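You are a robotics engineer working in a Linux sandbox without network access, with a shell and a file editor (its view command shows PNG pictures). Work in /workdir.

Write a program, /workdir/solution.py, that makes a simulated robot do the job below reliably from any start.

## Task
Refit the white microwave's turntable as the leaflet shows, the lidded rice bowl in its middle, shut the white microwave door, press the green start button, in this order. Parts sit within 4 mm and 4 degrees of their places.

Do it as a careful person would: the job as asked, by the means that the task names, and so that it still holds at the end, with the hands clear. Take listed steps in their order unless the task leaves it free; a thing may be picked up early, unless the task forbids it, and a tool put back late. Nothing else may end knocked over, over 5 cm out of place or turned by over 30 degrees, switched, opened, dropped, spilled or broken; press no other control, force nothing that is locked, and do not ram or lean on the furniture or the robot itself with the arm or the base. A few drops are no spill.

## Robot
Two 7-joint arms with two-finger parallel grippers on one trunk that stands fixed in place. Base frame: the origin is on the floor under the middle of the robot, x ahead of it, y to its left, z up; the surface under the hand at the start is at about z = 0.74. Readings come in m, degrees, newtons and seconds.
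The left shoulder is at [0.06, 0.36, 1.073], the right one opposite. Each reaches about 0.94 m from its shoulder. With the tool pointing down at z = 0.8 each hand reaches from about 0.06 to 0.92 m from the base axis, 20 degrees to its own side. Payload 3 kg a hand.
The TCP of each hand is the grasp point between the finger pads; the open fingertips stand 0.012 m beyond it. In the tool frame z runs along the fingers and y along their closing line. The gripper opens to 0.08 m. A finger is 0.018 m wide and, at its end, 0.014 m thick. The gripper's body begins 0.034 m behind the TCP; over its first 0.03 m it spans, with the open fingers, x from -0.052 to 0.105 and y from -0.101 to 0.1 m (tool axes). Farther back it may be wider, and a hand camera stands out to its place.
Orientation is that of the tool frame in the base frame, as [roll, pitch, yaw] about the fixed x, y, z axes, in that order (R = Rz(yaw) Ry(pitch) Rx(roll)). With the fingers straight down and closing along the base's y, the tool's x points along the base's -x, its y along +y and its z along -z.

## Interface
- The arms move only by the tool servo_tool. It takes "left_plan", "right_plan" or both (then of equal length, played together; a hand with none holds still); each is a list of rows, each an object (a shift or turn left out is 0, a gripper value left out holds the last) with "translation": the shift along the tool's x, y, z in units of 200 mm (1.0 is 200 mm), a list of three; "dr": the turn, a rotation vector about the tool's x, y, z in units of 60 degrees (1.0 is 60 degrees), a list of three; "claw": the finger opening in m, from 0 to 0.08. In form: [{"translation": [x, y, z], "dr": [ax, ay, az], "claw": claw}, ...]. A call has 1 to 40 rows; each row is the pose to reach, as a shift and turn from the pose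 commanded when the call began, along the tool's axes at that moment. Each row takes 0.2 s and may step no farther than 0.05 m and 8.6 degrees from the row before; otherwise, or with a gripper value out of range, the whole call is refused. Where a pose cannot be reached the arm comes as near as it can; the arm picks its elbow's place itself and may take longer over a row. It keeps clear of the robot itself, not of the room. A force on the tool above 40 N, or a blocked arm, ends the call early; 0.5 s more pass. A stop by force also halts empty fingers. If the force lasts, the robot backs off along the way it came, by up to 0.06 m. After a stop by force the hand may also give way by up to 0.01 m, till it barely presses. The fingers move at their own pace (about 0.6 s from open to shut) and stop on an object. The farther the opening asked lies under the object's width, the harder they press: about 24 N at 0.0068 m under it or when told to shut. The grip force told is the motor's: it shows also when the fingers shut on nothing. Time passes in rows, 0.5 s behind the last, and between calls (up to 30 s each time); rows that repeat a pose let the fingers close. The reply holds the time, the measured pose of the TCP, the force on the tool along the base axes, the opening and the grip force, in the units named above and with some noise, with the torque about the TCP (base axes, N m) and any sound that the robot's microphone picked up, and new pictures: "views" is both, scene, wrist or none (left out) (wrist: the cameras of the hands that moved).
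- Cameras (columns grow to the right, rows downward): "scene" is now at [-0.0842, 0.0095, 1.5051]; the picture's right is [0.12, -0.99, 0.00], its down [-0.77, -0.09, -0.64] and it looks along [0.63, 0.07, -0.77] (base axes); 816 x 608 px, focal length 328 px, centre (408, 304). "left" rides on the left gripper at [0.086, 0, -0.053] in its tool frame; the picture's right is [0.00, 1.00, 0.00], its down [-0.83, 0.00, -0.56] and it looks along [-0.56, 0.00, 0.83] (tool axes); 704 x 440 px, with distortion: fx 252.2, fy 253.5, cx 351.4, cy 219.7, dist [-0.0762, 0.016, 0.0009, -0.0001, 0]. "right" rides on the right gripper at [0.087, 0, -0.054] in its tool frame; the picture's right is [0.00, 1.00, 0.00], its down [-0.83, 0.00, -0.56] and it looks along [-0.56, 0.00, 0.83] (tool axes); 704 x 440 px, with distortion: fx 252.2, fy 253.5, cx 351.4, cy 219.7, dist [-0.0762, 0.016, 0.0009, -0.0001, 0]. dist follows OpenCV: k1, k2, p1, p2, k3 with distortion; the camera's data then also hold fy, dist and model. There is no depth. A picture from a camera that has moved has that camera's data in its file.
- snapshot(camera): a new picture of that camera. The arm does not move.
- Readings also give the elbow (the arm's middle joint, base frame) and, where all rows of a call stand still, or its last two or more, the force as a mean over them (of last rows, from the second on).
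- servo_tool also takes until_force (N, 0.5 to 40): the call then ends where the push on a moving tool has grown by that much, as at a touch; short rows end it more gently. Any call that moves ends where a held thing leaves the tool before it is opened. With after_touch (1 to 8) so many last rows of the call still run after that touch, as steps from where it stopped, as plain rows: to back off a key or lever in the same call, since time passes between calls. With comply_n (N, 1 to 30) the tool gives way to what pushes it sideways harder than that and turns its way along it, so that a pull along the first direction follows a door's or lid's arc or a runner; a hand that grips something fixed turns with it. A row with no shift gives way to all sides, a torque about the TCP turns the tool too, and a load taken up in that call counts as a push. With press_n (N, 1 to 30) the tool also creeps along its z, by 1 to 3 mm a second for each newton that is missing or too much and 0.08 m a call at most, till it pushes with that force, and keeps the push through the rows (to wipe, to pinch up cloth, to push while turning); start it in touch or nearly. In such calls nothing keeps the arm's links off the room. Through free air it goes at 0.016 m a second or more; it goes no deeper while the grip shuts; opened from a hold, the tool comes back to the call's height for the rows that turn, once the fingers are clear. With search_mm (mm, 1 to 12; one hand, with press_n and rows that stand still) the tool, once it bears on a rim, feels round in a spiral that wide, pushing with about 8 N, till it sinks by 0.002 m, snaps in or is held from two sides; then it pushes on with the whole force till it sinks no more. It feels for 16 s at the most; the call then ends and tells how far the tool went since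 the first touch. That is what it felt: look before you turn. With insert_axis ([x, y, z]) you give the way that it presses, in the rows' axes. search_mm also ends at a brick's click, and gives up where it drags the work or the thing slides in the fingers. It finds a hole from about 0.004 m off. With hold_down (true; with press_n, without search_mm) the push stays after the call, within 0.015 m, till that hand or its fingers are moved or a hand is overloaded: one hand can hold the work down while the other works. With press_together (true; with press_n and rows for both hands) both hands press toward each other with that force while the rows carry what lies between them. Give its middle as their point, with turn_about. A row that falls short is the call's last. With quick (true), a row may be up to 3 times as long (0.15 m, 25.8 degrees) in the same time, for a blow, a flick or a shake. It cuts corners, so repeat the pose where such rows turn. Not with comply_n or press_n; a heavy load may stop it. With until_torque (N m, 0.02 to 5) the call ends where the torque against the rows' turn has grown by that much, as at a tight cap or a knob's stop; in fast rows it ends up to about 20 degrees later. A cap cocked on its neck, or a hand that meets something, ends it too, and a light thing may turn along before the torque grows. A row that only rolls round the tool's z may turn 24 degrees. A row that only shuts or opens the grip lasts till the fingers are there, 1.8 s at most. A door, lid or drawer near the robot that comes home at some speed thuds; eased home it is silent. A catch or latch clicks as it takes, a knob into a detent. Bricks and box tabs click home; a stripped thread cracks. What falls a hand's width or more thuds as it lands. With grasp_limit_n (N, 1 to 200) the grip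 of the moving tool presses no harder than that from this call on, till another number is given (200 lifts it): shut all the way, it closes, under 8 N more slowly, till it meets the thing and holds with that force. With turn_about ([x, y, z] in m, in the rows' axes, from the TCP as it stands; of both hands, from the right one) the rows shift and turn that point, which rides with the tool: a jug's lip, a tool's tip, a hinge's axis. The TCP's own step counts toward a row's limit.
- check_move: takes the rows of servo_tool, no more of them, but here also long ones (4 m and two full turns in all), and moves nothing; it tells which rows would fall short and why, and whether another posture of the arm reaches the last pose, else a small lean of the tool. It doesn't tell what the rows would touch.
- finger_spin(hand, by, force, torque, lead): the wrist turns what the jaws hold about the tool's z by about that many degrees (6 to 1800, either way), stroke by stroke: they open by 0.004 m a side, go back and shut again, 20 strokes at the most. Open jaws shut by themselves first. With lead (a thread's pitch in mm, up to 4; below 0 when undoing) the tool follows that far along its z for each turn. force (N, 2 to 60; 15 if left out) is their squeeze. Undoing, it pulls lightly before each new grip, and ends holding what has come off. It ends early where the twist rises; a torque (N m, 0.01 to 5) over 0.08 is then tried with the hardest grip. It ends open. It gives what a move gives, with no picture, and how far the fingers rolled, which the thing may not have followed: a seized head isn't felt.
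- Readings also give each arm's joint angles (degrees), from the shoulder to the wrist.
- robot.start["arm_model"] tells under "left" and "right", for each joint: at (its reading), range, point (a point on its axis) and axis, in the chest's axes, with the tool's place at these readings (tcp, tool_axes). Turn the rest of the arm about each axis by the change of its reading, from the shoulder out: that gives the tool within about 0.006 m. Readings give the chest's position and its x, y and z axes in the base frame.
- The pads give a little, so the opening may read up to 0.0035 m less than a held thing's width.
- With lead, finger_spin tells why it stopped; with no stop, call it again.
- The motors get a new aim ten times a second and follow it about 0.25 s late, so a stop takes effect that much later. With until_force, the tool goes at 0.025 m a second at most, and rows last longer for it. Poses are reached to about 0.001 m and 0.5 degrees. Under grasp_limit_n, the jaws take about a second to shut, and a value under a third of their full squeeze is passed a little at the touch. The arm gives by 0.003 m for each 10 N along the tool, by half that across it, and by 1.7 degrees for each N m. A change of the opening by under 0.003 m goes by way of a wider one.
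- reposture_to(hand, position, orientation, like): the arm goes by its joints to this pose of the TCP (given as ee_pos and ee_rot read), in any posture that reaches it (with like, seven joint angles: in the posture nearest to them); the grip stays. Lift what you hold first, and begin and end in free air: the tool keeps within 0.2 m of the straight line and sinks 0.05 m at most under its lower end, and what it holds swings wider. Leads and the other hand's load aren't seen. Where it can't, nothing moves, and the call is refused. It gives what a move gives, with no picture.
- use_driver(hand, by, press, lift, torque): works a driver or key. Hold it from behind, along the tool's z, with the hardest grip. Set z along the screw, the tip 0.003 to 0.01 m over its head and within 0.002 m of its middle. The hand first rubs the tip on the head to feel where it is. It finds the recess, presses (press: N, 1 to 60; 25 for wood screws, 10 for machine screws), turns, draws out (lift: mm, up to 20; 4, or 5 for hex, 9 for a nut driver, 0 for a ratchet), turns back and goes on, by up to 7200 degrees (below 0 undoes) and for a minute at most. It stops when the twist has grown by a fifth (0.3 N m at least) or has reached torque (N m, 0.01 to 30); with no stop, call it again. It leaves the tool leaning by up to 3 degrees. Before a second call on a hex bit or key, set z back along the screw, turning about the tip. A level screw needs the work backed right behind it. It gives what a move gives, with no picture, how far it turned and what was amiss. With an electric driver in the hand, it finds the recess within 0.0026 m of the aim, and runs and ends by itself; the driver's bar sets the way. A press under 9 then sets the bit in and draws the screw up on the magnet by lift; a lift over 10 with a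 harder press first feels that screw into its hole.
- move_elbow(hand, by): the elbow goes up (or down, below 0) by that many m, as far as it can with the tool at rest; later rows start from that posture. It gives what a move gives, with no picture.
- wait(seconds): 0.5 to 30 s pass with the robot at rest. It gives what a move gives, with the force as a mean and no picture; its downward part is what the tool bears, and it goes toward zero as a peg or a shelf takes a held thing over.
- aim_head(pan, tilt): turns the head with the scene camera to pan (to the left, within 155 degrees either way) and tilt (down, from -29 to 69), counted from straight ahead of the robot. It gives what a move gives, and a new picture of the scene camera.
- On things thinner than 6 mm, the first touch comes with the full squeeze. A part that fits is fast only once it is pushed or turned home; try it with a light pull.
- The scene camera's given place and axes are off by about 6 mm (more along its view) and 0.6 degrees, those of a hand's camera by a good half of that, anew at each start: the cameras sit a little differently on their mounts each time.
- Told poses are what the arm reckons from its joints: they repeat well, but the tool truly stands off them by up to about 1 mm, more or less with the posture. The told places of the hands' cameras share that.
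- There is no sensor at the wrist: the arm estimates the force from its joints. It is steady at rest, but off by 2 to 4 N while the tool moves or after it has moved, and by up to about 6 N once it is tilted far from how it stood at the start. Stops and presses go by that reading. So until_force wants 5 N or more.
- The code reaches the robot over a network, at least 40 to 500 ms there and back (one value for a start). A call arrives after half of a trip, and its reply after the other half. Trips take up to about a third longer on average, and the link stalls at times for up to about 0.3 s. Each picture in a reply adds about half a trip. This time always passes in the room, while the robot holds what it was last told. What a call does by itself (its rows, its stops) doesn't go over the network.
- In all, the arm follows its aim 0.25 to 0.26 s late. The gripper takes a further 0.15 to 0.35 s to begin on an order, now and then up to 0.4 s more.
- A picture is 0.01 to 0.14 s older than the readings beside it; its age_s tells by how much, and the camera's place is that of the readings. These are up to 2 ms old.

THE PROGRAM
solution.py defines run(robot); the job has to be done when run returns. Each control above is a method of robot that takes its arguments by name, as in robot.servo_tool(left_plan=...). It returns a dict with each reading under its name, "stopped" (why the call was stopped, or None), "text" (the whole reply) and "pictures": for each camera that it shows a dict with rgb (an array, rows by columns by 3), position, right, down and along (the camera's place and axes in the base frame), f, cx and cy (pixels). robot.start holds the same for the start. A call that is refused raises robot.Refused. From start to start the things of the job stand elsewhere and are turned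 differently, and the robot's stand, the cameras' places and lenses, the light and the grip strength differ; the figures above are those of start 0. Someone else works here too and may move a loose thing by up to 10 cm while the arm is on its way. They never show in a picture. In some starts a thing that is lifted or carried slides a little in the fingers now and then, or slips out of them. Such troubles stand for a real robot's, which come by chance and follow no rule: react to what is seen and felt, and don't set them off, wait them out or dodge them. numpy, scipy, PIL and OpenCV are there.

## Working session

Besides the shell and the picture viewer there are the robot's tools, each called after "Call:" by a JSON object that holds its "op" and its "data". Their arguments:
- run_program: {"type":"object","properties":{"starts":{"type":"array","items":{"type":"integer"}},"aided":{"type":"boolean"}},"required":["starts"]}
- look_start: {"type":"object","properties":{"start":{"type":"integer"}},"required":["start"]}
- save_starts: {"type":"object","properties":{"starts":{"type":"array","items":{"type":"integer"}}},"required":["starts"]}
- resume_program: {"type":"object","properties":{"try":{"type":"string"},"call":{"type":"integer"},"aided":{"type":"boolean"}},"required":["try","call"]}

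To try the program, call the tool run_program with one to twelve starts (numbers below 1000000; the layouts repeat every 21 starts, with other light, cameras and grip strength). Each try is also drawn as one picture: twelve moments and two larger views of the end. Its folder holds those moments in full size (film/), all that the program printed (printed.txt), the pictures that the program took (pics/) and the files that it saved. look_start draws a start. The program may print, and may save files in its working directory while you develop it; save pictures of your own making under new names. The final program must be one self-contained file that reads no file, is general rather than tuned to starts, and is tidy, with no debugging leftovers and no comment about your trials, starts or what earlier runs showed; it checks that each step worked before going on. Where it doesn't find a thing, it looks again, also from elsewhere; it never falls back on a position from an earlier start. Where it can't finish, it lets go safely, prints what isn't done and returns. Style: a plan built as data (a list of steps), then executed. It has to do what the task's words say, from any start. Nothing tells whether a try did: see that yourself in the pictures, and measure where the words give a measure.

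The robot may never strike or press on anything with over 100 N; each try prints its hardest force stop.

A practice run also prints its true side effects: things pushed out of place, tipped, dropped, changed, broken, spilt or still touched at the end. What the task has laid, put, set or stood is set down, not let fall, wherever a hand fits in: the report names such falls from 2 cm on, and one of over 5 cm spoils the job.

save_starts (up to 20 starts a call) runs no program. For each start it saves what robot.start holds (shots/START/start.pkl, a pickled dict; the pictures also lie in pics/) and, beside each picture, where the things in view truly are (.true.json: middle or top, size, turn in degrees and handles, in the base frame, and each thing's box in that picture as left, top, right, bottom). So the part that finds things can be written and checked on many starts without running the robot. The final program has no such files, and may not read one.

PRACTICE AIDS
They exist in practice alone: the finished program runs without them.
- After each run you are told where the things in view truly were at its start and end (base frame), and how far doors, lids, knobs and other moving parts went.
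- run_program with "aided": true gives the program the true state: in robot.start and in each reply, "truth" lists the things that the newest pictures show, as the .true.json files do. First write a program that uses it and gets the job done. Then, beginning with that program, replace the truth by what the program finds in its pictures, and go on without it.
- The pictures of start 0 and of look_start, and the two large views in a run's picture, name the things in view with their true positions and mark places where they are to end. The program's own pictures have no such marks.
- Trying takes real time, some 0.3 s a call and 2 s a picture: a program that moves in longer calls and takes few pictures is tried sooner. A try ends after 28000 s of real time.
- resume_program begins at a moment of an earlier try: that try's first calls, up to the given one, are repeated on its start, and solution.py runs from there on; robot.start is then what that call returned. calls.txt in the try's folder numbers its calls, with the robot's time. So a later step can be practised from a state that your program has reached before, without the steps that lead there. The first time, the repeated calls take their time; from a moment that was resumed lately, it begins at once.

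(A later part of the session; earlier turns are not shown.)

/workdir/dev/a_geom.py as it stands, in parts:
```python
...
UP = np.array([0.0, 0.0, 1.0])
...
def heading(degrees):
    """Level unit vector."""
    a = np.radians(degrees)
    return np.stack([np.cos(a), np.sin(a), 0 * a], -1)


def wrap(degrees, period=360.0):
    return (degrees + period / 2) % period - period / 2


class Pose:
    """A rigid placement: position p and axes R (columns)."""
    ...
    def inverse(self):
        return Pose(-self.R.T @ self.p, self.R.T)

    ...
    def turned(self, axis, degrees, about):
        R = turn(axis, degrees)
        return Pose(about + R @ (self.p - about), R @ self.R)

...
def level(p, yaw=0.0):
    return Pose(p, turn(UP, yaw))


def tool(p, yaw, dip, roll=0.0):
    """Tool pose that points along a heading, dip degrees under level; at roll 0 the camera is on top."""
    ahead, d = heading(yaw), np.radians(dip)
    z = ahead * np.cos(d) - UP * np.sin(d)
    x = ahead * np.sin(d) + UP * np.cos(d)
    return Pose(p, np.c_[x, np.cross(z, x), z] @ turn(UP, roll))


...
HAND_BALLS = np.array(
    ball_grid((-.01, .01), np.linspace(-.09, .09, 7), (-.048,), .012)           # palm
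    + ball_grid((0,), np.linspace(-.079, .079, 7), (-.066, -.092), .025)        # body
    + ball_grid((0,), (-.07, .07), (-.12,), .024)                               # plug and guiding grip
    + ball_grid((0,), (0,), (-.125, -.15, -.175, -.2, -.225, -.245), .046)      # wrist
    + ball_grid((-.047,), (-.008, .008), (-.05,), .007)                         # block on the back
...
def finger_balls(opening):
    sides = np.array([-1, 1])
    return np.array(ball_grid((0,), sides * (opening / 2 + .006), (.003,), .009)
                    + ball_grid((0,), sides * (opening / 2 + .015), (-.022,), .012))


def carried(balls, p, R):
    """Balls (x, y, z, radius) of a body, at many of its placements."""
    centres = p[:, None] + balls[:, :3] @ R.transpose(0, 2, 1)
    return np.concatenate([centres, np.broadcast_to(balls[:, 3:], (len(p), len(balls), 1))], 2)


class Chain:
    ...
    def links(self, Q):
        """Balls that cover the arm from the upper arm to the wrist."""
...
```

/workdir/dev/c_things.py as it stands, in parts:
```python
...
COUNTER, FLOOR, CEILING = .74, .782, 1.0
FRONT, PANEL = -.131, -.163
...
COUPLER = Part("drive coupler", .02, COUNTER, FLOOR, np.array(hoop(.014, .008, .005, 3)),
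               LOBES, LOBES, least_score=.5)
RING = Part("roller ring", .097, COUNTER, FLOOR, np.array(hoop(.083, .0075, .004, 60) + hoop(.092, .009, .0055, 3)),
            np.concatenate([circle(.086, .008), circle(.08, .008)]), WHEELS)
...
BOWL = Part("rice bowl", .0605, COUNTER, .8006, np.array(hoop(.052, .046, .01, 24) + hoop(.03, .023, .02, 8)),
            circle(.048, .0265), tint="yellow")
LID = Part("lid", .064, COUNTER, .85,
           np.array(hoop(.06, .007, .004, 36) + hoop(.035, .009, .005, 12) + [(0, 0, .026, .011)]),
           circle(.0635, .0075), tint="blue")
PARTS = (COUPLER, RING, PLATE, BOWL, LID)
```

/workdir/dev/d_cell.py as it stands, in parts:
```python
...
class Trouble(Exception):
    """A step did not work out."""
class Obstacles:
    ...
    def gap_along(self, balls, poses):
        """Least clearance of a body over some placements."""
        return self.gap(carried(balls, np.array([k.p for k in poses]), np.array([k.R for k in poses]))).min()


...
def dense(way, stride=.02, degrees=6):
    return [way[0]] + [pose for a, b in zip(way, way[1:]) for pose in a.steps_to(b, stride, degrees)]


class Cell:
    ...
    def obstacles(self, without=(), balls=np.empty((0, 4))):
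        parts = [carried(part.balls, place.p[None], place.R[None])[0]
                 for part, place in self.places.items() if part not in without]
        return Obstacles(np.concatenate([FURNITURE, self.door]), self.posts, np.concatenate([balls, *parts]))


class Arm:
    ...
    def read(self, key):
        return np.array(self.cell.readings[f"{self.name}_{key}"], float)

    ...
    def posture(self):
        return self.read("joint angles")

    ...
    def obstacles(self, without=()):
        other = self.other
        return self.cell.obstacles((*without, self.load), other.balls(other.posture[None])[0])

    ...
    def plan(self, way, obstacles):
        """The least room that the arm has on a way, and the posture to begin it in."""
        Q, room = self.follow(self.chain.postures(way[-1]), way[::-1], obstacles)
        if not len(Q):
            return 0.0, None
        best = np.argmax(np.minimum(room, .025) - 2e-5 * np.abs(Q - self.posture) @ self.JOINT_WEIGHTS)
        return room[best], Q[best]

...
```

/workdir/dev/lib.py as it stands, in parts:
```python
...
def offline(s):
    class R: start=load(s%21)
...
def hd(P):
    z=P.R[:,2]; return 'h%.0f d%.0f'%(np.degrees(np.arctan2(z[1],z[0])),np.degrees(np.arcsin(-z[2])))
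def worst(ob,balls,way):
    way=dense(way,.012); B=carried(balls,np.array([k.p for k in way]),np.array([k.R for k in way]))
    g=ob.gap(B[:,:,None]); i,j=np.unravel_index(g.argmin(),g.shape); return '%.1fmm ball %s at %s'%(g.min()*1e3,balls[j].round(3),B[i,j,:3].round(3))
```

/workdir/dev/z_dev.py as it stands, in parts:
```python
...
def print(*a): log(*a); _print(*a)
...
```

```bash
cd /workdir/dev; cat > f_transfer.py <<'E'


# ---------------------------------------------------------------- choosing how to carry a part

def pinch(point, yaw, dip, roll=0):
    """Tool pose that has the lowest corner of the pads at a point."""
    pose = tool(point, yaw, dip, roll)
    return pose * Pose((.009 * np.sign(pose.R[2, 0]), 0, -.012))


def penalty(room, enough):
    return 4 * max(0, 1 - room / enough) ** 2 if room > 0 else np.inf


DRAGS = sorted((np.array([x, y, 0]) for x in np.arange(-.1, .03, .02) for y in np.arange(-.06, .07, .02)),
               key=np.linalg.norm)
STAGING_SPOTS = list(product(np.arange(-.34, -.17, .04), np.arange(-.28, .09, .04), [COUNTER]))


@dataclass(eq=False)
class Grip:
    pose: Pose          # of the tool, in the part's frame
    width: float
    cost: float = 0

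    @property
    def opening(self):
        return min(self.width + .014, .08)


@dataclass
class Trip:
    cost: float
    grip: Grip
    drag: np.ndarray    # shift along the counter before the part is lifted
    goal: Pose          # where the part ends
    arm: Arm = None


class Planner:
    """Finds an arm, a grip and a free way that bring a part to its seat, or else to a handier spot."""

    part = None
    grips = ()
    hands = ("right", "left")
    carry_height = .805

    def __init__(self, cell):
        self.cell = cell
        self.around = cell.obstacles(PARTS[:PARTS.index(self.part) + 1])

    def approach(self, grasp):
        return [grasp + (UP * up - grasp.R[:, 2] * back) for up, back in ((.025, .025), (.008, .005), (0, 0))]

    def lift(self, place, drag):
        return [place + UP * .002, place + (drag + UP * .002), place + (drag + UP * (self.carry_height - place.p[2]))]

    def descent(self, goal):
        above = goal + UP * (self.carry_height - goal.p[2])
        gate = above + (PANEL - .015 - self.part.radius, 0, 0)
        return [gate, above, goal] if goal.p[0] > FRONT else [above, goal]

    def way(self, trip, place):
        path = self.lift(place, trip.drag) + self.descent(trip.goal)
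        return self.approach(place * trip.grip.pose) + [pose * trip.grip.pose for pose in path]

    def crowding(self, way, grip, loaded):
        """A cost for how near hand and part come to other things."""
        way, hold = dense(way, .012), grip.pose.inverse()
        small = finger_balls(grip.opening)
        if loaded:
            small = np.concatenate([finger_balls(grip.width), *carried(self.part.balls, hold.p[None], hold.R[None])])
        cost = penalty(self.around.gap_along(HAND_BALLS, way) - .002, .012)
        return cost if cost == np.inf else cost + penalty(self.around.gap_along(small, way), .005)

    def fetching(self, grip, place, drags=DRAGS):
        """Cost of taking the part up from a place, and the drag that frees it."""
        grasp, best, best_drag = place * grip.pose, np.inf, None
        cost = self.crowding(self.approach(grasp), grip, False) if grasp.R[0, 2] > -.3 else np.inf
        for drag in drags:
            extra = 10 * np.linalg.norm(drag)
            if cost + extra >= cost + best:
                break
            extra += self.crowding([pose * grip.pose for pose in self.lift(place + UP * .002, drag)], grip, True) / 2
            if extra < best:
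                best, best_drag = extra, drag
        return grip.cost + cost + best, best_drag

    def yaw_cost(self, yaw):
        return min(abs(wrap(yaw, 120)) / 5, 1) + abs(wrap(yaw, 120)) / 30 + abs(yaw) / 400

    def seatings(self, grip):
        """Yields (cost, seat) for the ways that the part, so held, goes in."""
        for yaw in range(-180, 180, 10):
            seat = level((0, 0, self.part.seat), yaw)
            way = [pose * grip.pose for pose in self.descent(seat)]
            if way[-1].R[0, 2] > .3 and (cost := self.crowding(way[-1:], grip, False)) < np.inf:
                if (cost := cost + self.crowding(way[:-1], grip, True) + self.yaw_cost(yaw)) < np.inf:
                    yield cost, seat

    def direct_trips(self, place, seatings, drags=DRAGS):
        trips = []
        for grip, seats in seatings.items():
            fetch, drag = self.fetching(grip, place, drags)
            trips += [Trip(fetch + cost, grip, drag, seat) for cost, seat in seats if fetch < np.inf]
        return trips

    def staged_trips(self, place, seatings):
        spots = []
        for point, yaw in product(STAGING_SPOTS, (-20, 10, 40, 70)):
            spot = level(point, yaw)
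            if self.around.gap_along(self.part.balls + (0, 0, .01, .01), [spot]) > 0:
                onward = [trip.cost for trip in self.direct_trips(spot, seatings, DRAGS[:1])]
                spots += [(min(onward) + 5 * abs(point[1]), spot)] if onward else []
        trips = []
        for grip in self.grips:
            fetch, drag = self.fetching(grip, place)
            for (onward, spot), third in product(sorted(spots, key=lambda spot: spot[0])[:5], (0, 120, 240)):
                if fetch < np.inf:
                    goal = level(spot.p, spot.yaw + third)
                    cost = fetch + self.fetching(grip, goal, DRAGS[:1])[0] + abs(wrap(goal.yaw - place.yaw)) / 90
                    trips.append(Trip(1 + onward + cost / 2, grip, drag, goal))
        return trips

    def cheapest(self, trips, place, best):
        """Gives trips an arm; returns the best one, if it beats the given one."""
        for trip in sorted(trips, key=lambda trip: trip.cost)[:20]:
            way = self.way(trip, place)
            for rank, name in enumerate(self.hands):
                if trip.cost + rank < best.cost and self.crowding(way[5:7], trip.grip, True) < np.inf:
                    arm = getattr(self.cell, name)
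                    cost = trip.cost + rank + penalty(arm.plan(way, self.around)[0], .018)
                    if cost < best.cost:
                        best = Trip(cost, trip.grip, trip.drag, trip.goal, arm)
        return best

    def choose(self):
        place = self.cell.places[self.part]
        seatings = {grip: seats for grip in self.grips if (seats := list(self.seatings(grip)))}
        best = self.cheapest(self.direct_trips(place, seatings), place, Trip(np.inf, None, None, None))
        if best.cost > 8:
            best = self.cheapest(self.staged_trips(place, seatings), place, best)
        if best.arm is None:
            raise Trouble(f"there is no free way to fetch the {self.part.name}")
        return best


def coupler_grips():
    for side, (dip, roll) in product(range(0, 360, 60), ((40, 0), (44, 0), (55, 0), (70, 0), (70, 180), (85, 180))):
        tips = heading(side) * (.0072 if side % 120 else -.0072)
        behind = heading(side) * -.008 * max(dip - 45, 0) / 45
        yield Grip(pinch(tips + behind + UP * .002, side, dip, roll), .0337)
        if dip > 50:
            yield Grip(pinch(-tips * 2.4 + behind + UP * .002, side, dip, roll), .0086, .5)


class CouplerTransfer(Planner):
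    part, grips = COUPLER, list(coupler_grips())


class RingTransfer(Planner):
    part, carry_height = RING, .802
    grips = [Grip(pinch(.083 * heading(bearing) + UP * .002, bearing + side, dip), .006)
             for bearing, side, dip in product(range(0, 360, 10), (-90, 90), (42, 50)) if abs(wrap(bearing, 120)) > 15]
E
cat > t1.py <<'E'
from lib import *
import time
cls=eval(sys.argv[1])
for s in (eval(sys.argv[2]) if len(sys.argv)>2 else range(21)):
    c=offline(s); t=cls(c); t0=time.time()
    if t.part not in c.places: print(s,'no truth'); continue
    for k in range(3):
        P=c.places[t.part]
        try:
            T=t.choose(); way=t.way(T,P); print(s if k==0 else '   ',P.p[:2].round(3),round(P.yaw),T.arm.name,'pick',hd(way[2]),'under' if way[2].R[2,0]<0 else '','w',T.grip.width,'drag',T.drag[:2].round(2),'to',T.goal.p[:2].round(2),round(T.goal.yaw),hd(way[-1]),'cost %.1f room %.3f'%(T.cost,T.arm.plan(way,t.around)[0]),'%.0fs'%(time.time()-t0))
        except Trouble as e: print(s,P.p[:2],round(P.yaw),'NONE'); break
        if T.goal.p[0]>FRONT: break
        c.places[t.part]=T.goal
E
export OMP_NUM_THREADS=1; python3 t1.py CouplerTransfer 'range(11)' > /tmp/o1 2>&1 & python3 t1.py CouplerTransfer 'range(11,21)' > /tmp/o2 2>&1; wait; cat /tmp/o1 /tmp/o2
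```

```text
0 [-0.222  0.015] -3 right pick h57 d70  w 0.0337 drag [0. 0.] to [-0.34 -0.04] -140 h-80 d70 cost 3.9 room 0.031 1s
    [-0.34 -0.04] -140 right pick h-20 d40  w 0.0337 drag [0. 0.] to [0. 0.] -130 h-10 d40 cost 7.2 room 0.001 2s
1 [-0.202 -0.036] 4 right pick h4 d70  w 0.0086 drag [0. 0.] to [-0.34  0.  ] -110 h-110 d70 cost 4.1 room 0.055 1s
    [-0.34  0.  ] -110 right pick h70 d70  w 0.0337 drag [0. 0.] to [-0.34  0.  ] -110 h70 d70 cost 3.0 room 0.033 3s
    [-0.34  0.  ] -110 right pick h70 d70  w 0.0337 drag [0. 0.] to [-0.34  0.  ] -110 h70 d70 cost 3.0 room 0.033 5s
2 [-0.226  0.077] -8 right pick h52 d55  w 0.0086 drag [0. 0.] to [-0.34 -0.2 ] 10 h70 d55 cost 4.5 room 0.023 1s
    [-0.34 -0.2 ] 10 right pick h10 d40  w 0.0337 drag [0. 0.] to [0. 0.] -20 h-20 d40 cost 6.5 room 0.007 2s
3 [-0.172 -0.082] -2 right pick h-2 d55  w 0.0086 drag [0. 0.] to [-0.34 -0.04] -20 h-20 d55 cost 6.1 room 0.028 1s
    [-0.34 -0.04] -20 right pick h-20 d40  w 0.0337 drag [0. 0.] to [0. 0.] 0 h0 d40 cost 3.8 room 0.006 2s
4 [-0.1828 -0.1112] 17 NONE
5 [-0.343 -0.271] -17 right pick h-17 d40  w 0.0337 drag [0. 0.] to [-0.34  0.  ] 10 h10 d40 cost 3.0 room 0.035 3s
    [-0.34  0.  ] 10 right pick h10 d40  w 0.0337 drag [0. 0.] to [0. 0.] 0 h0 d40 cost 4.0 room 0.005 3s
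6 [-0.1595 -0.0051] -28 NONE
7 [-0.145  -0.0406] 8 NONE
8 [-0.1634 -0.1428] -53 NONE
9 [-0.241  0.067] 5 right pick h65 d70 under w 0.0337 drag [0. 0.] to [-0.34  0.  ] 10 h70 d70 cost 3.0 room 0.050 1s
    [-0.34  0.  ] 10 right pick h70 d70  w 0.0337 drag [0. 0.] to [-0.34  0.  ] 10 h70 d70 cost 3.0 room 0.028 3s
    [-0.34  0.  ] 10 right pick h70 d70  w 0.0337 drag [0. 0.] to [-0.34  0.  ] 10 h70 d70 cost 3.0 room 0.028 4s
10 [-0.216  0.08 ] 12 right pick h72 d70 under w 0.0086 drag [0. 0.] to [-0.34 -0.2 ] 10 h70 d70 cost 4.9 room 0.033 1s
    [-0.34 -0.2 ] 10 right pick h10 d40  w 0.0337 drag [0. 0.] to [0. 0.] -20 h-20 d40 cost 7.4 room 0.004 1s
11 [-0.1868 -0.0863] 19 NONE
12 [-0.176 -0.043] -10 right pick h-10 d70  w 0.0086 drag [0. 0.] to [-0.34 -0.04] -20 h-20 d70 cost 4.1 room 0.027 1s
    [-0.34 -0.04] -20 right pick h-20 d40  w 0.0337 drag [0. 0.] to [-0.34  0.  ] 10 h10 d40 cost 3.1 room 0.066 3s
    [-0.34  0.  ] 10 right pick h10 d40  w 0.0337 drag [0. 0.] to [-0.34  0.  ] 10 h10 d40 cost 2.9 room 0.066 5s
13 [-0.183 -0.088] -21 right pick h-21 d70  w 0.0086 drag [0. 0.] to [-0.34  0.  ] -110 h-110 d70 cost 5.9 room 0.030 1s
    [-0.34  0.  ] -110 right pick h-50 d70  w 0.0337 drag [0. 0.] to [-0.34  0.  ] -110 h-50 d70 cost 3.0 room 0.071 3s
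    [-0.34  0.  ] -110 right pick h-50 d70  w 0.0337 drag [0. 0.] to [-0.34  0.  ] -110 h-50 d70 cost 3.0 room 0.071 5s
14 [-0.359 -0.027] 180 right pick h-60 d70  w 0.0337 drag [0. 0.] to [-0.34 -0.04] -140 h-20 d70 cost 3.4 room 0.066 1s
    [-0.34 -0.04] -140 right pick h-20 d40  w 0.0337 drag [0. 0.] to [0. 0.] -120 h0 d40 cost 4.7 room 0.004 2s
15 [-0.229 -0.003] 26 right pick h-34 d70  w 0.0086 drag [0. 0.] to [-0.34 -0.08] 10 h-50 d70 cost 4.0 room 0.061 1s
    [-0.34 -0.08] 10 right pick h10 d40  w 0.0337 drag [0. 0.] to [-0.34 -0.08] 10 h10 d40 cost 3.3 room 0.059 3s
    [-0.34 -0.08] 10 right pick h10 d40  w 0.0337 drag [0. 0.] to [-0.34 -0.08] 10 h10 d40 cost 3.3 room 0.059 5s
16 [-0.222  0.082] 36 right pick h96 d85 under w 0.0086 drag [0. 0.] to [-0.34  0.  ] 10 h70 d85 cost 5.5 room 0.031 1s
    [-0.34  0.  ] 10 right pick h10 d40  w 0.0337 drag [0. 0.] to [0. 0.] 0 h0 d40 cost 4.3 room 0.004 2s
17 [-0.293  0.035] 1 right pick h61 d70  w 0.0337 drag [0. 0.] to [-0.34 -0.04] -140 h-80 d70 cost 3.9 room 0.026 1s
    [-0.34 -0.04] -140 right pick h-20 d40  w 0.0337 drag [0. 0.] to [0. 0.] -120 h0 d40 cost 4.6 room 0.004 2s
18 [-0.1468 -0.1002] 17 NONE
19 [-0.1934 -0.0982] 33 NONE
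20 [-0.179  -0.1587] -4 NONE
```

```bash
cd /workdir/dev; cat >> lib.py <<'E'
def armlimit(arm,way,ob):
    room,q=arm.plan(way,ob)
    if q is None: return 'no plan'
    Q=q[None]; g=(9,); sl=(99,)
    for k,P in enumerate(dense(way)):
        Q,_=arm.chain.approach(Q,P,3); L=arm.chain.links(Q)[0]; G=ob.gap(L[:,None]); S=np.minimum(Q[0]-arm.chain.low,arm.chain.high-Q[0])
        if G.min()<g[0]: g=(round(float(G.min()),3),int(G.argmin()),L[G.argmin(),:3].round(2),k)
        if S.min()<sl[0]: sl=(round(float(S.min()),1),'j%d'%(S.argmin()+1),k,Q[0].round())
    return room.round(3),g,sl,len(dense(way))
E
cat > t2.py <<'E'
from lib import *
for s in (4,6,7,8,11,18,19,20):
    c=offline(s); t=CouplerTransfer(c); P=c.places[t.part]; ob=t.around; print(s,P.p,P.yaw)
    L=[]
    for G in t.grips:
        g=P*G.pose
        if g.R[0,2]>-.3:
            L.append((min(ob.gap_along(HAND_BALLS,[g]),ob.gap_along(finger_balls(G.opening),[g])),G,g))
    for gap,G,g in sorted(L,key=lambda l:-l[0])[:2]:
        print('  %.1f'%(gap*1e3),hd(g),g.R[2,0]<0,G.width,worst(ob,HAND_BALLS,t.approach(g)),'|',worst(ob,finger_balls(G.opening),t.approach(g)),t.fetching(G,P)[0])
for s in (0,3,12,14,16):
    c=offline(s); t=CouplerTransfer(c); G=t.grips[0]
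    for arm in c.arms:
      for yaw in (-20,0,20):
        way=[p*G.pose for p in t.descent(level((0,0,FLOOR),yaw))]
        print(s,arm.name,yaw,armlimit(arm,way,t.around))
E
python3 t2.py
```

```text
4 [-0.1828 -0.1112  0.74  ] 17.0
  -2.6 h-103 d85 True 0.0337 -2.6mm ball [-0.01  -0.09  -0.048  0.012] at [-0.27  -0.09   0.803] | 0.1mm ball [ 0.     0.039 -0.022  0.012] at [-0.143 -0.112  0.777] inf
  -3.4 h-103 d55 False 0.0337 -30.9mm ball [ 0.     0.    -0.245  0.046] at [-0.146  0.048  1.003] | -3.1mm ball [ 0.    -0.039 -0.022  0.012] at [-0.14  -0.098  0.781] inf
6 [-0.1595 -0.0051  0.74  ] -28.0
  -0.4 h-28 d55 False 0.0337 10.8mm ball [ 0.01  -0.09  -0.048  0.012] at [-0.142  0.087  0.802] | -0.4mm ball [ 0.    -0.03   0.003  0.009] at [-0.151  0.024  0.755] inf
  -0.5 h-28 d70 False 0.0337 10.3mm ball [-0.01  -0.09  -0.048  0.012] at [-0.147  0.09   0.798] | -0.5mm ball [ 0.    -0.03   0.003  0.009] at [-0.151  0.024  0.754] inf
7 [-0.145  -0.0406  0.74  ] 8.0
  -3.4 h-52 d55 False 0.0086 -6.1mm ball [ 0.     0.    -0.245  0.046] at [-0.252  0.096  1.003] | -0.1mm ball [ 0.    -0.017  0.003  0.009] at [-0.142 -0.017  0.755] inf
  -3.4 h-52 d70 False 0.0086 4.0mm ball [-0.01  -0.09  -0.048  0.012] at [-0.101  0.049  0.798] | -3.4mm ball [ 0.    -0.026 -0.022  0.012] at [-0.14  -0.005  0.777] inf
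8 [-0.1634 -0.1428  0.74  ] -53.0
  -6.8 h-53 d70 True 0.0337 -6.8mm ball [ 0.01  -0.09  -0.048  0.012] at [-0.255 -0.171  0.798] | -1.7mm ball [ 0.     0.039 -0.022  0.012] at [-0.141 -0.108  0.777] inf
  -7.2 h7 d70 False 0.0086 -7.2mm ball [-0.047 -0.008 -0.05   0.007] at [-0.242 -0.144  0.787] | 4.5mm ball [ 0.    -0.017  0.003  0.009] at [-0.182 -0.128  0.754] inf
11 [-0.1868 -0.0863  0.74  ] 19.0
  1.5 h-101 d85 True 0.0337 1.5mm ball [-0.01  -0.09  -0.048  0.012] at [-0.275 -0.069  0.803] | 2.8mm ball [ 0.    -0.03   0.003  0.009] at [-0.215 -0.075  0.752] inf
  -2.0 h-101 d70 False 0.0086 -3.9mm ball [ 0.     0.    -0.245  0.046] at [-0.173 -0.016  1.017] | 4.5mm ball [ 0.    -0.017  0.003  0.009] at [-0.173 -0.107  0.754] inf
18 [-0.1468 -0.1002  0.74  ] 17.0
  -3.7 h-43 d85 True 0.0086 -3.8mm ball [ 0.     0.    -0.2    0.046] at [-0.173 -0.076  1.004] | -0.7mm ball [ 0.     0.026 -0.022  0.012] at [-0.142 -0.068  0.777] inf
  -8.9 h-43 d70 False 0.0086 -8.9mm ball [-0.01   0.09  -0.048  0.012] at [-0.24  -0.137  0.798] | 4.1mm ball [ 0.    -0.026 -0.022  0.012] at [-0.147 -0.064  0.777] inf
19 [-0.1934 -0.0982  0.74  ] 33.0
  -1.4 h-27 d85 True 0.0337 -1.4mm ball [ 0.01  -0.06  -0.048  0.012] at [-0.226 -0.149  0.802] | 2.8mm ball [ 0.    -0.03   0.003  0.009] at [-0.2   -0.129  0.752] inf
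  -2.4 h93 d85 True 0.0086 -12.4mm ball [ 0.092  0.    -0.066  0.018] at [-0.187 -0.214  0.862] | -1.6mm ball [ 0.     0.026 -0.022  0.012] at [-0.219 -0.118  0.783] inf
20 [-0.179  -0.1587  0.74  ] -4.0
  -7.5 h-64 d70 True 0.0086 -7.5mm ball [ 0.01  -0.06  -0.048  0.012] at [-0.252 -0.146  0.798] | 4.5mm ball [ 0.    -0.017  0.003  0.009] at [-0.202 -0.152  0.754] inf
  -9.6 h-64 d85 True 0.0086 -9.6mm ball [-0.047  0.008 -0.05   0.007] at [-0.16  -0.179  0.809] | 2.8mm ball [ 0.    -0.017  0.003  0.009] at [-0.202 -0.152  0.752] inf
0 left -20 no plan
0 left 0 no plan
0 left 20 (np.float64(0.003), (0.0, 10, array([-0.2 , -0.14,  0.88]), 10), (8.5, 'j6', 0, array([  86.,   48.,  -36.,  138.,   70.,  -25., -168.])), 13)
0 right -20 (np.float64(0.013), (0.013, 12, array([-0.18, -0.03,  0.96]), 10), (18.8, 'j2', 12, array([ 62.,  80., -38.,  49., -17.,  42., -90.])), 13)
0 right 0 (np.float64(0.007), (0.007, 12, array([-0.17, -0.09,  0.95]), 10), (27.2, 'j2', 12, array([ 62.,  72., -35.,  67., -29.,  16., -95.])), 13)
0 right 20 (np.float64(0.026), (0.026, 12, array([-0.2 , -0.1 ,  0.87]), 12), (15.0, 'j6', 0, array([  89.,   57.,  -34.,  111.,   44.,  -18., -170.])), 13)
3 left -20 no plan
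3 left 0 (np.float64(0.005), (0.008, 12, array([-0.38,  0.08,  0.92]), 1), (1.6, 'j6', 0, array([  84.,   53.,  -50.,  140.,    7.,  -31., -127.])), 13)
3 left 20 (np.float64(0.019), (0.019, 0, array([-0.72, -0.07,  1.15]), 0), (25.7, 'j6', 0, array([  98.,   61.,  -58.,  136.,   12.,   -7., -109.])), 13)
3 right -20 (np.float64(0.022), (0.022, 12, array([-0.19, -0.03,  0.95]), 10), (16.4, 'j2', 12, array([ 58.,  83., -42.,  48., -10.,  38., -96.])), 13)
3 right 0 (np.float64(0.019), (0.019, 10, array([-0.24, -0.05,  0.85]), 12), (21.7, 'j2', 12, array([  60.,   77.,  -42.,   66.,   -6.,   11., -114.])), 13)
3 right 20 (np.float64(0.02), (0.023, 12, array([-0.2 , -0.1 ,  0.87]), 12), (9.2, 'j6', 0, array([  75.,   52.,  -27.,  113.,   31.,  -24., -168.])), 13)
12 left -20 no plan
12 left 0 no plan
12 left 20 no plan
12 right -20 no plan
12 right 0 no plan
12 right 20 (np.float64(0.011), (0.025, 12, array([-0.2 , -0.1 ,  0.87]), 12), (4.6, 'j6', 0, array([  88.,   48.,  -27.,  125.,   43.,  -28., -169.])), 13)
14 left -20 no plan
14 left 0 (np.float64(0.014), (0.014, 0, array([-0.56,  0.11,  1.05]), 12), (22.2, 'j2', 12, array([  66.,   77.,  -46.,   80.,   29.,    1., -144.])), 13)
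14 left 20 (np.float64(0.012), (0.012, 0, array([-0.54,  0.12,  1.08]), 12), (27.3, 'j2', 12, array([ 60.,  72., -40.,  71., -21.,  24., -90.])), 13)
14 right -20 (np.float64(0.011), (0.01, 12, array([-0.18, -0.03,  0.96]), 10), (32.1, 'j2', 12, array([ 60.,  67., -44.,  86., -26.,  13., -87.])), 13)
14 right 0 (np.float64(0.025), (0.027, 10, array([-0.24, -0.03,  0.84]), 12), (11.4, 'j6', 0, array([  92.,   57.,  -52.,  133.,    8.,  -22., -121.])), 13)
14 right 20 no plan
16 left -20 no plan
16 left 0 (np.float64(0.024), (0.024, 10, array([-0.24, -0.03,  0.84]), 12), (14.0, 'j6', 0, array([  89.,   55.,  -42.,  126.,   40.,  -19., -153.])), 13)
16 left 20 (np.float64(0.013), (0.012, 12, array([-0.18,  0.03,  0.96]), 10), (30.7, 'j2', 12, array([ 61.,  68., -43.,  81., -24.,  17., -88.])), 13)
16 right -20 (np.float64(0.013), (0.013, 12, array([-0.18, -0.03,  0.96]), 10), (29.4, 'j2', 12, array([ 60.,  70., -42.,  78., -23.,  20., -89.])), 13)
16 right 0 (np.float64(0.025), (0.024, 10, array([-0.24, -0.03,  0.84]), 12), (18.4, 'j6', 0, array([  95.,   60.,  -54.,  127.,    7.,  -15., -117.])), 13)
16 right 20 (np.float64(0.002), (-0.001, 10, array([-0.18,  0.06,  0.98]), 10), (3.9, 'j7', 10, array([ 67.,  74., -49.,  76., 117.,  13., 115.])), 13)
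```

```bash
cd /workdir/dev; python3 - <<'E'
s=open('f_transfer.py').read()
a=s.index('def coupler_grips'); b=s.index('class CouplerTransfer')
s=s[:a]+'''def coupler_grips():
    """Across two lobe tips for the way in; steep ones, also on a lobe or in a notch, for tight spots."""
    for side in range(0, 360, 60):
        sign = 1 if side % 120 else -1
        tips, lobe, notch = sign * .0072 * heading(side), sign * -.017 * heading(side), sign * -.0046 * heading(side)
        for dip in (40, 44):
            yield Grip(pinch(tips + UP * .002, side, dip), .0337)
        for (point, yaw, width), skew, dip, roll, height in product(
                ((tips, side, .0337), (lobe, side, .0086), (notch, side + 90, .03)),
                (0, -12, 12), (58, 70, 83), (0, 180), (.002, .005)):
            corner = point + UP * height - heading(yaw) * .008 * (dip - 45) / 45
            yield Grip(pinch(corner, yaw + skew, dip, roll), width, abs(skew) / 12 + 300 * height, False)


'''+s[b:]
s=s.replace('''    cost: float = 0

''','''    cost: float = 0
    enters: bool = True

''')
s=s.replace("for grip in self.grips if (seats :=","for grip in self.grips if grip.enters and (seats :=")
a=s.index("        trips = []\n        for grip in self.grips:\n            fetch"); b=s.index('    def choose')
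s=s[:a]+'''        spots = sorted(spots, key=lambda spot: spot[0])[:5]
        fetches = sorted(((*self.fetching(grip, place), grip) for grip in self.grips), key=lambda fetch: fetch[0])[:8]
        trips = []
        for (fetch, drag, grip), (onward, spot), third in product(fetches, spots, (0, 120, 240)):
            goal = level(spot.p, spot.yaw + third)
            cost = fetch + self.fetching(grip, goal, DRAGS[:1])[0] + abs(wrap(goal.yaw - place.yaw)) / 90
            trips.append(Trip(onward + cost, grip, drag, goal))
        return trips

    def legs(self, trip, place):
        """The stretches of a trip that the arm must follow without a change of posture."""
        way = self.way(trip, place)
        return way[:6], way[6:]

    def cheapest(self, trips, place):
        """Gives the trips an arm; returns the best one."""
        best = Trip(np.inf, None, None, None)
        for trip in sorted(trips, key=lambda trip: trip.cost)[:20]:
            for rank, name in enumerate(self.hands):
                arm, cost = getattr(self.cell, name), trip.cost + rank
                for leg in self.legs(trip, place):
                    if cost < best.cost:
                        cost += penalty(arm.plan(leg, self.around)[0], .018)
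                if cost < best.cost:
                    best = Trip(cost, trip.grip, trip.drag, trip.goal, arm)
        return best

'''+s[b:]
s=s.replace('''        best = self.cheapest(self.direct_trips(place, seatings), place, Trip(np.inf, None, None, None))
        if best.cost > 8:
            best = self.cheapest(self.staged_trips(place, seatings), place, best)
''','''        best = self.cheapest(self.direct_trips(place, seatings), place)
        if best.cost > 8:
            staged = self.cheapest(self.staged_trips(place, seatings), place)
            best = staged if staged.cost + 3 < best.cost else best
''')
open('f_transfer.py','w').write(s)
E
sed -i "s/'cost %.1f room %.3f'%(T.cost,T.arm.plan(way,t.around)\[0\])/'cost %.1f'%T.cost,[round(float(T.arm.plan(l,t.around)[0]),3) for l in t.legs(T,P)],'gap %.1f %.1f'%(1e3*t.around.gap_along(HAND_BALLS,way[:3]),1e3*t.around.gap_along(finger_balls(T.grip.opening),way[:3]))/" t1.py
export OMP_NUM_THREADS=1; python3 t1.py CouplerTransfer 'range(11)' > /tmp/o1 2>&1 & python3 t1.py CouplerTransfer 'range(11,21)' > /tmp/o2 2>&1; wait; cat /tmp/o1 /tmp/o2
```

```text
0 [-0.222  0.015] -3 right pick h27 d58  w 0.03 drag [0. 0.] to [-0.34 -0.2 ] 10 h40 d58 cost 4.2 [0.048, 0.025] gap 15.2 5.4 4s
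    [-0.34 -0.2 ] 10 right pick h10 d40  w 0.0337 drag [0. 0.] to [0. 0.] 0 h0 d40 cost 3.3 [0.048, 0.007] gap 27.0 5.7 4s
1 [-0.202 -0.036] 4 right pick h4 d70  w 0.0086 drag [0. 0.] to [-0.34  0.  ] -110 h-110 d70 cost 4.5 [0.053, 0.056] gap 13.5 4.5 3s
    [-0.34  0.  ] -110 right pick h10 d40  w 0.0337 drag [0. 0.] to [0. 0.] -120 h0 d40 cost 3.6 [0.06, 0.007] gap 12.4 5.7 3s
2 [-0.226  0.077] -8 right pick h52 d44  w 0.0337 drag [0. 0.] to [-0.34 -0.28] 10 h70 d44 cost 4.3 [0.045, 0.05] gap 10.0 5.7 2s
    [-0.34 -0.28] 10 right pick h10 d40  w 0.0337 drag [0. 0.] to [0. 0.] 0 h0 d40 cost 1.9 [0.017, 0.019] gap 27.0 5.7 3s
3 [-0.172 -0.082] -2 right pick h-14 d70  w 0.0086 drag [0. 0.] to [-0.34 -0.04] -20 h-32 d70 cost 6.7 [0.035, 0.066] gap 8.8 4.5 2s
    [-0.34 -0.04] -20 right pick h-20 d40  w 0.0337 drag [0. 0.] to [0. 0.] 0 h0 d40 cost 1.9 [0.062, 0.019] gap 20.4 5.7 2s
Traceback (most recent call last):
  File "/workdir/dev/t1.py", line 10, in <module>
    T=t.choose(); way=t.way(T,P); print(s if k==0 else '   ',P.p[:2].round(3),round(P.yaw),T.arm.name,'pick',hd(way[2]),'under' if way[2].R[2,0]<0 else '','w',T.grip.width,'drag',T.drag[:2].round(2),'to',T.goal.p[:2].round(2),round(T.goal.yaw),hd(way[-1]),'cost %.1f'%T.cost,[round(float(T.arm.plan(l,t.around)[0]),3) for l in t.legs(T,P)],'gap %.1f %.1f'%(1e3*t.around.gap_along(HAND_BALLS,way[:3]),1e3*t.around.gap_along(finger_balls(T.grip.opening),way[:3])),'%.0fs'%(time.time()-t0))
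  File "<string>", line 904, in choose
  File "<string>", line 892, in cheapest
  File "<string>", line 883, in legs
  File "<string>", line 821, in way
  File "<string>", line 813, in lift
TypeError: unsupported operand type(s) for +: 'NoneType' and 'float'
11 [-0.187 -0.086] 19 right pick h-11 d83  w 0.03 drag [0. 0.] to [-0.34 -0.04] -20 h-50 d83 cost 8.7 [0.063, 0.067] gap 5.0 6.0 2s
    [-0.34 -0.04] -20 right pick h-20 d40  w 0.0337 drag [0. 0.] to [0. 0.] 0 h0 d40 cost 1.9 [0.065, 0.025] gap 21.0 5.7 3s
12 [-0.176 -0.043] -10 right pick h-10 d70  w 0.0086 drag [0. 0.] to [-0.34 -0.04] -20 h-20 d70 cost 4.4 [0.029, 0.071] gap 8.8 4.5 3s
    [-0.34 -0.04] -20 right pick h-20 d40  w 0.0337 drag [0. 0.] to [0. 0.] 20 h20 d40 cost 5.5 [0.064, 0.011] gap 22.5 5.7 4s
13 [-0.183 -0.088] -21 right pick h-21 d83  w 0.0086 drag [0. 0.] to [-0.34  0.  ] -110 h-110 d83 cost 6.9 [0.028, 0.073] gap 7.9 3.0 2s
    [-0.34  0.  ] -110 right pick h10 d40  w 0.0337 drag [0. 0.] to [0. 0.] -110 h10 d40 cost 3.7 [0.069, 0.023] gap 12.4 5.7 3s
14 [-0.359 -0.027] 180 right pick h-0 d40  w 0.0337 drag [0. 0.] to [0. 0.] -180 h0 d40 cost 7.8 [0.055, 0.026] gap 25.4 5.7 0s
15 [-0.229 -0.003] 26 right pick h-34 d70  w 0.0086 drag [0. 0.] to [-0.34 -0.08] 10 h-50 d70 cost 3.9 [0.061, 0.073] gap 11.6 4.5 4s
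    [-0.34 -0.08] 10 right pick h10 d40  w 0.0337 drag [0. 0.] to [0. 0.] 20 h20 d40 cost 5.5 [0.06, 0.011] gap 23.9 5.7 4s
16 [-0.222  0.082] 36 right pick h66 d70 under w 0.03 drag [0. 0.] to [-0.34 -0.2 ] 10 h40 d70 cost 5.0 [0.056, 0.06] gap 10.4 4.5 2s
    [-0.34 -0.2 ] 10 right pick h10 d40  w 0.0337 drag [0. 0.] to [0. 0.] 0 h0 d40 cost 2.6 [0.01, 0.025] gap 27.0 5.7 3s
17 [-0.293  0.035] 1 right pick h61 d58  w 0.0086 drag [0. 0.] to [-0.34 -0.2 ] 10 h70 d58 cost 4.2 [0.066, 0.046] gap 14.7 5.4 7s
    [-0.34 -0.2 ] 10 right pick h10 d40  w 0.0337 drag [0. 0.] to [0. 0.] 0 h0 d40 cost 2.6 [0.01, 0.025] gap 27.0 5.7 8s
18 [-0.147 -0.1  ] 17 right pick h-31 d83 under w 0.0086 drag [-0.02 -0.02] to [-0.34  0.  ] 10 h-38 d83 cost 11.3 [0.027, 0.027] gap 4.3 3.0 2s
    [-0.34  0.  ] 10 right pick h10 d40  w 0.0337 drag [0. 0.] to [0. 0.] 0 h0 d40 cost 2.0 [0.061, 0.019] gap 12.4 5.7 3s
19 [-0.193 -0.098] 33 right pick h-15 d83  w 0.0337 drag [0. 0.] to [-0.34 -0.04] -20 h-68 d83 cost 10.8 [0.047, 0.067] gap 4.4 6.0 2s
    [-0.34 -0.04] -20 right pick h-20 d40  w 0.0337 drag [0. 0.] to [0. 0.] 0 h0 d40 cost 1.9 [0.062, 0.019] gap 22.5 5.7 2s
Traceback (most recent call last):
  File "/workdir/dev/t1.py", line 10, in <module>
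    T=t.choose(); way=t.way(T,P); print(s if k==0 else '   ',P.p[:2].round(3),round(P.yaw),T.arm.name,'pick',hd(way[2]),'under' if way[2].R[2,0]<0 else '','w',T.grip.width,'drag',T.drag[:2].round(2),'to',T.goal.p[:2].round(2),round(T.goal.yaw),hd(way[-1]),'cost %.1f'%T.cost,[round(float(T.arm.plan(l,t.around)[0]),3) for l in t.legs(T,P)],'gap %.1f %.1f'%(1e3*t.around.gap_along(HAND_BALLS,way[:3]),1e3*t.around.gap_along(finger_balls(T.grip.opening),way[:3])),'%.0fs'%(time.time()-t0))
  File "<string>", line 904, in choose
  File "<string>", line 892, in cheapest
  File "<string>", line 883, in legs
  File "<string>", line 821, in way
  File "<string>", line 813, in lift
TypeError: unsupported operand type(s) for +: 'NoneType' and 'float'
```

```bash
cd /workdir/dev; cat > t2.py <<'E'
from lib import *
for s in (4,6,7,8,11,18,19,20):
    c=offline(s); t=CouplerTransfer(c); P=c.places[t.part]; ob=t.around; print(s,P.p,P.yaw,c.places[BOWL].p,c.places[LID].p)
    L=[]
    for G in t.grips:
      for lean in (0,-8,8,-15,15):
        g=P*G.pose
        if g.R[0,2]>-.3:
            g=g.turned(np.cross(g.R[:,1],UP),lean,g.p)+UP*np.radians(abs(lean))*G.opening/2*0
            L.append((ob.gap_along(HAND_BALLS,[g]),ob.gap_along(finger_balls(G.opening),[g]),G,g,lean))
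    for ml in (0,8,15):
      for gap,fg,G,g,lean in sorted([l for l in L if abs(l[4])==ml],key=lambda l:-min(l[0],3*l[1]+.002))[:1]:
        print('  lean',lean,hd(P*G.pose),g.R[2,0]<0,G.width,round(G.cost,1),worst(ob,HAND_BALLS,t.approach(g)),'| %.1f'%(fg*1e3))
E
python3 t2.py
```

```text
4 [-0.1828 -0.1112  0.74  ] 17.0 [-0.289  -0.134   0.7395] [-0.217 -0.276  0.74 ]
  lean 0 h-31 d83 True 0.0337 2.5 3.4mm ball [ 0.093 -0.008 -0.053  0.008] at [-0.265 -0.071  0.799] | 6.0
  lean -8 h-31 d83 True 0.0086 2.5 3.5mm ball [-0.01   0.09  -0.048  0.012] at [-0.141 -0.019  0.794] | 3.7
  lean 15 h-31 d70 False 0.0086 2.5 6.6mm ball [ 0.01  -0.09  -0.048  0.012] at [-0.15  -0.01   0.783] | 3.2
6 [-0.1595 -0.0051  0.74  ] -28.0 [-0.289  -0.134   0.7395] [-0.236 -0.276  0.74 ]
  lean 0 h-40 d70 False 0.0337 2.5 7.0mm ball [-0.01  -0.09  -0.048  0.012] at [-0.128  0.083  0.801] | 4.3
  lean -8 h-40 d58 False 0.0337 2.5 12.1mm ball [ 0.01   0.09  -0.048  0.012] at [-0.241 -0.064  0.793] | 3.2
  lean -15 h20 d58 False 0.0086 2.5 13.8mm ball [ 0.01   0.09  -0.048  0.012] at [-0.157 -0.114  0.781] | 1.6
7 [-0.145  -0.0406  0.74  ] 8.0 [-0.289  -0.134   0.7395] [-0.225 -0.267  0.74 ]
  lean 0 h-10 d58 False 0.03 2.5 17.7mm ball [ 0.01  -0.09  -0.048  0.012] at [-0.149  0.047  0.806] | 1.5
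  lean -8 h8 d58 False 0.0337 1.5 14.3mm ball [ 0.01   0.09  -0.048  0.012] at [-0.169 -0.143  0.839] | 1.8
  lean -15 h8 d58 False 0.0337 1.5 8.5mm ball [ 0.01   0.09  -0.048  0.012] at [-0.169 -0.149  0.827] | 0.8
8 [-0.1634 -0.1428  0.74  ] -53.0 [-0.3    -0.133   0.7395] [-0.223 -0.28   0.74 ]
  lean 0 h-41 d70 True 0.0337 1.6 1.8mm ball [-0.047 -0.008 -0.05   0.007] at [-0.152 -0.16   0.819] | 4.3
  lean 8 h-35 d58 True 0.03 2.5 -7.2mm ball [ 0.092  0.    -0.066  0.018] at [-0.262 -0.072  0.791] | 4.5
  lean 15 h-23 d58 False 0.03 0.6 -3.4mm ball [ 0.01  -0.09  -0.048  0.012] at [-0.14  -0.041  0.778] | -1.8
11 [-0.1868 -0.0863  0.74  ] 19.0 [-0.289  -0.134   0.7395] [-0.229 -0.275  0.74 ]
  lean 0 h67 d83 False 0.0337 1.6 3.0mm ball [ 0.     0.079 -0.092  0.025] at [-0.117 -0.123  0.896] | 3.0
  lean -8 h-101 d70 False 0.0337 1.5 9.4mm ball [ 0.01   0.09  -0.048  0.012] at [-0.278 -0.054  0.795] | 3.4
  lean -15 h-113 d58 False 0.0086 2.5 10.6mm ball [-0.01   0.09  -0.048  0.012] at [-0.265 -0.033  0.771] | 4.0
18 [-0.1468 -0.1002  0.74  ] 17.0 [-0.289  -0.134   0.7395] [-0.187 -0.277  0.74 ]
  lean 0 h-31 d83 True 0.0086 2.5 3.9mm ball [ 0.     0.    -0.2    0.046] at [-0.181 -0.074  0.997] | 3.5
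  lean -8 h-13 d58 False 0.03 1.5 4.1mm ball [ 0.103  0.008 -0.067  0.008] at [-0.104 -0.139  0.869] | 1.0
  lean 15 h-13 d58 False 0.03 1.5 0.2mm ball [ 0.01  -0.09  -0.048  0.012] at [-0.143 -0.004  0.781] | 1.2
19 [-0.1934 -0.0982  0.74  ] 33.0 [-0.289  -0.134   0.7395] [-0.202 -0.272  0.74 ]
  lean 0 h-15 d83 False 0.0337 2.5 4.4mm ball [-0.047  0.008 -0.05   0.007] at [-0.239 -0.094  0.802] | 6.0
  lean -8 h-117 d70 False 0.03 1.5 10.3mm ball [ 0.     0.    -0.245  0.046] at [-0.187 -0.001  1.018] | 3.7
  lean 15 h-27 d83 False 0.0086 1.5 8.4mm ball [-0.01   0.03  -0.048  0.012] at [-0.23  -0.099  0.811] | 1.7
20 [-0.179  -0.1587  0.74  ] -4.0 [-0.311  -0.143   0.7395] [-0.208 -0.287  0.74 ]
  lean 0 h-46 d58 True 0.03 2.5 -1.7mm ball [-0.047  0.008 -0.05   0.007] at [-0.168 -0.166  0.827] | 8.4
  lean 8 h8 d70 False 0.0337 2.5 -4.3mm ball [ 0.01   0.09  -0.048  0.012] at [-0.191 -0.238  0.868] | 3.4
  lean -15 h-16 d83 True 0.0337 2.5 -5.1mm ball [ 0.093  0.008 -0.053  0.008] at [-0.276 -0.115  0.796] | -1.6
```

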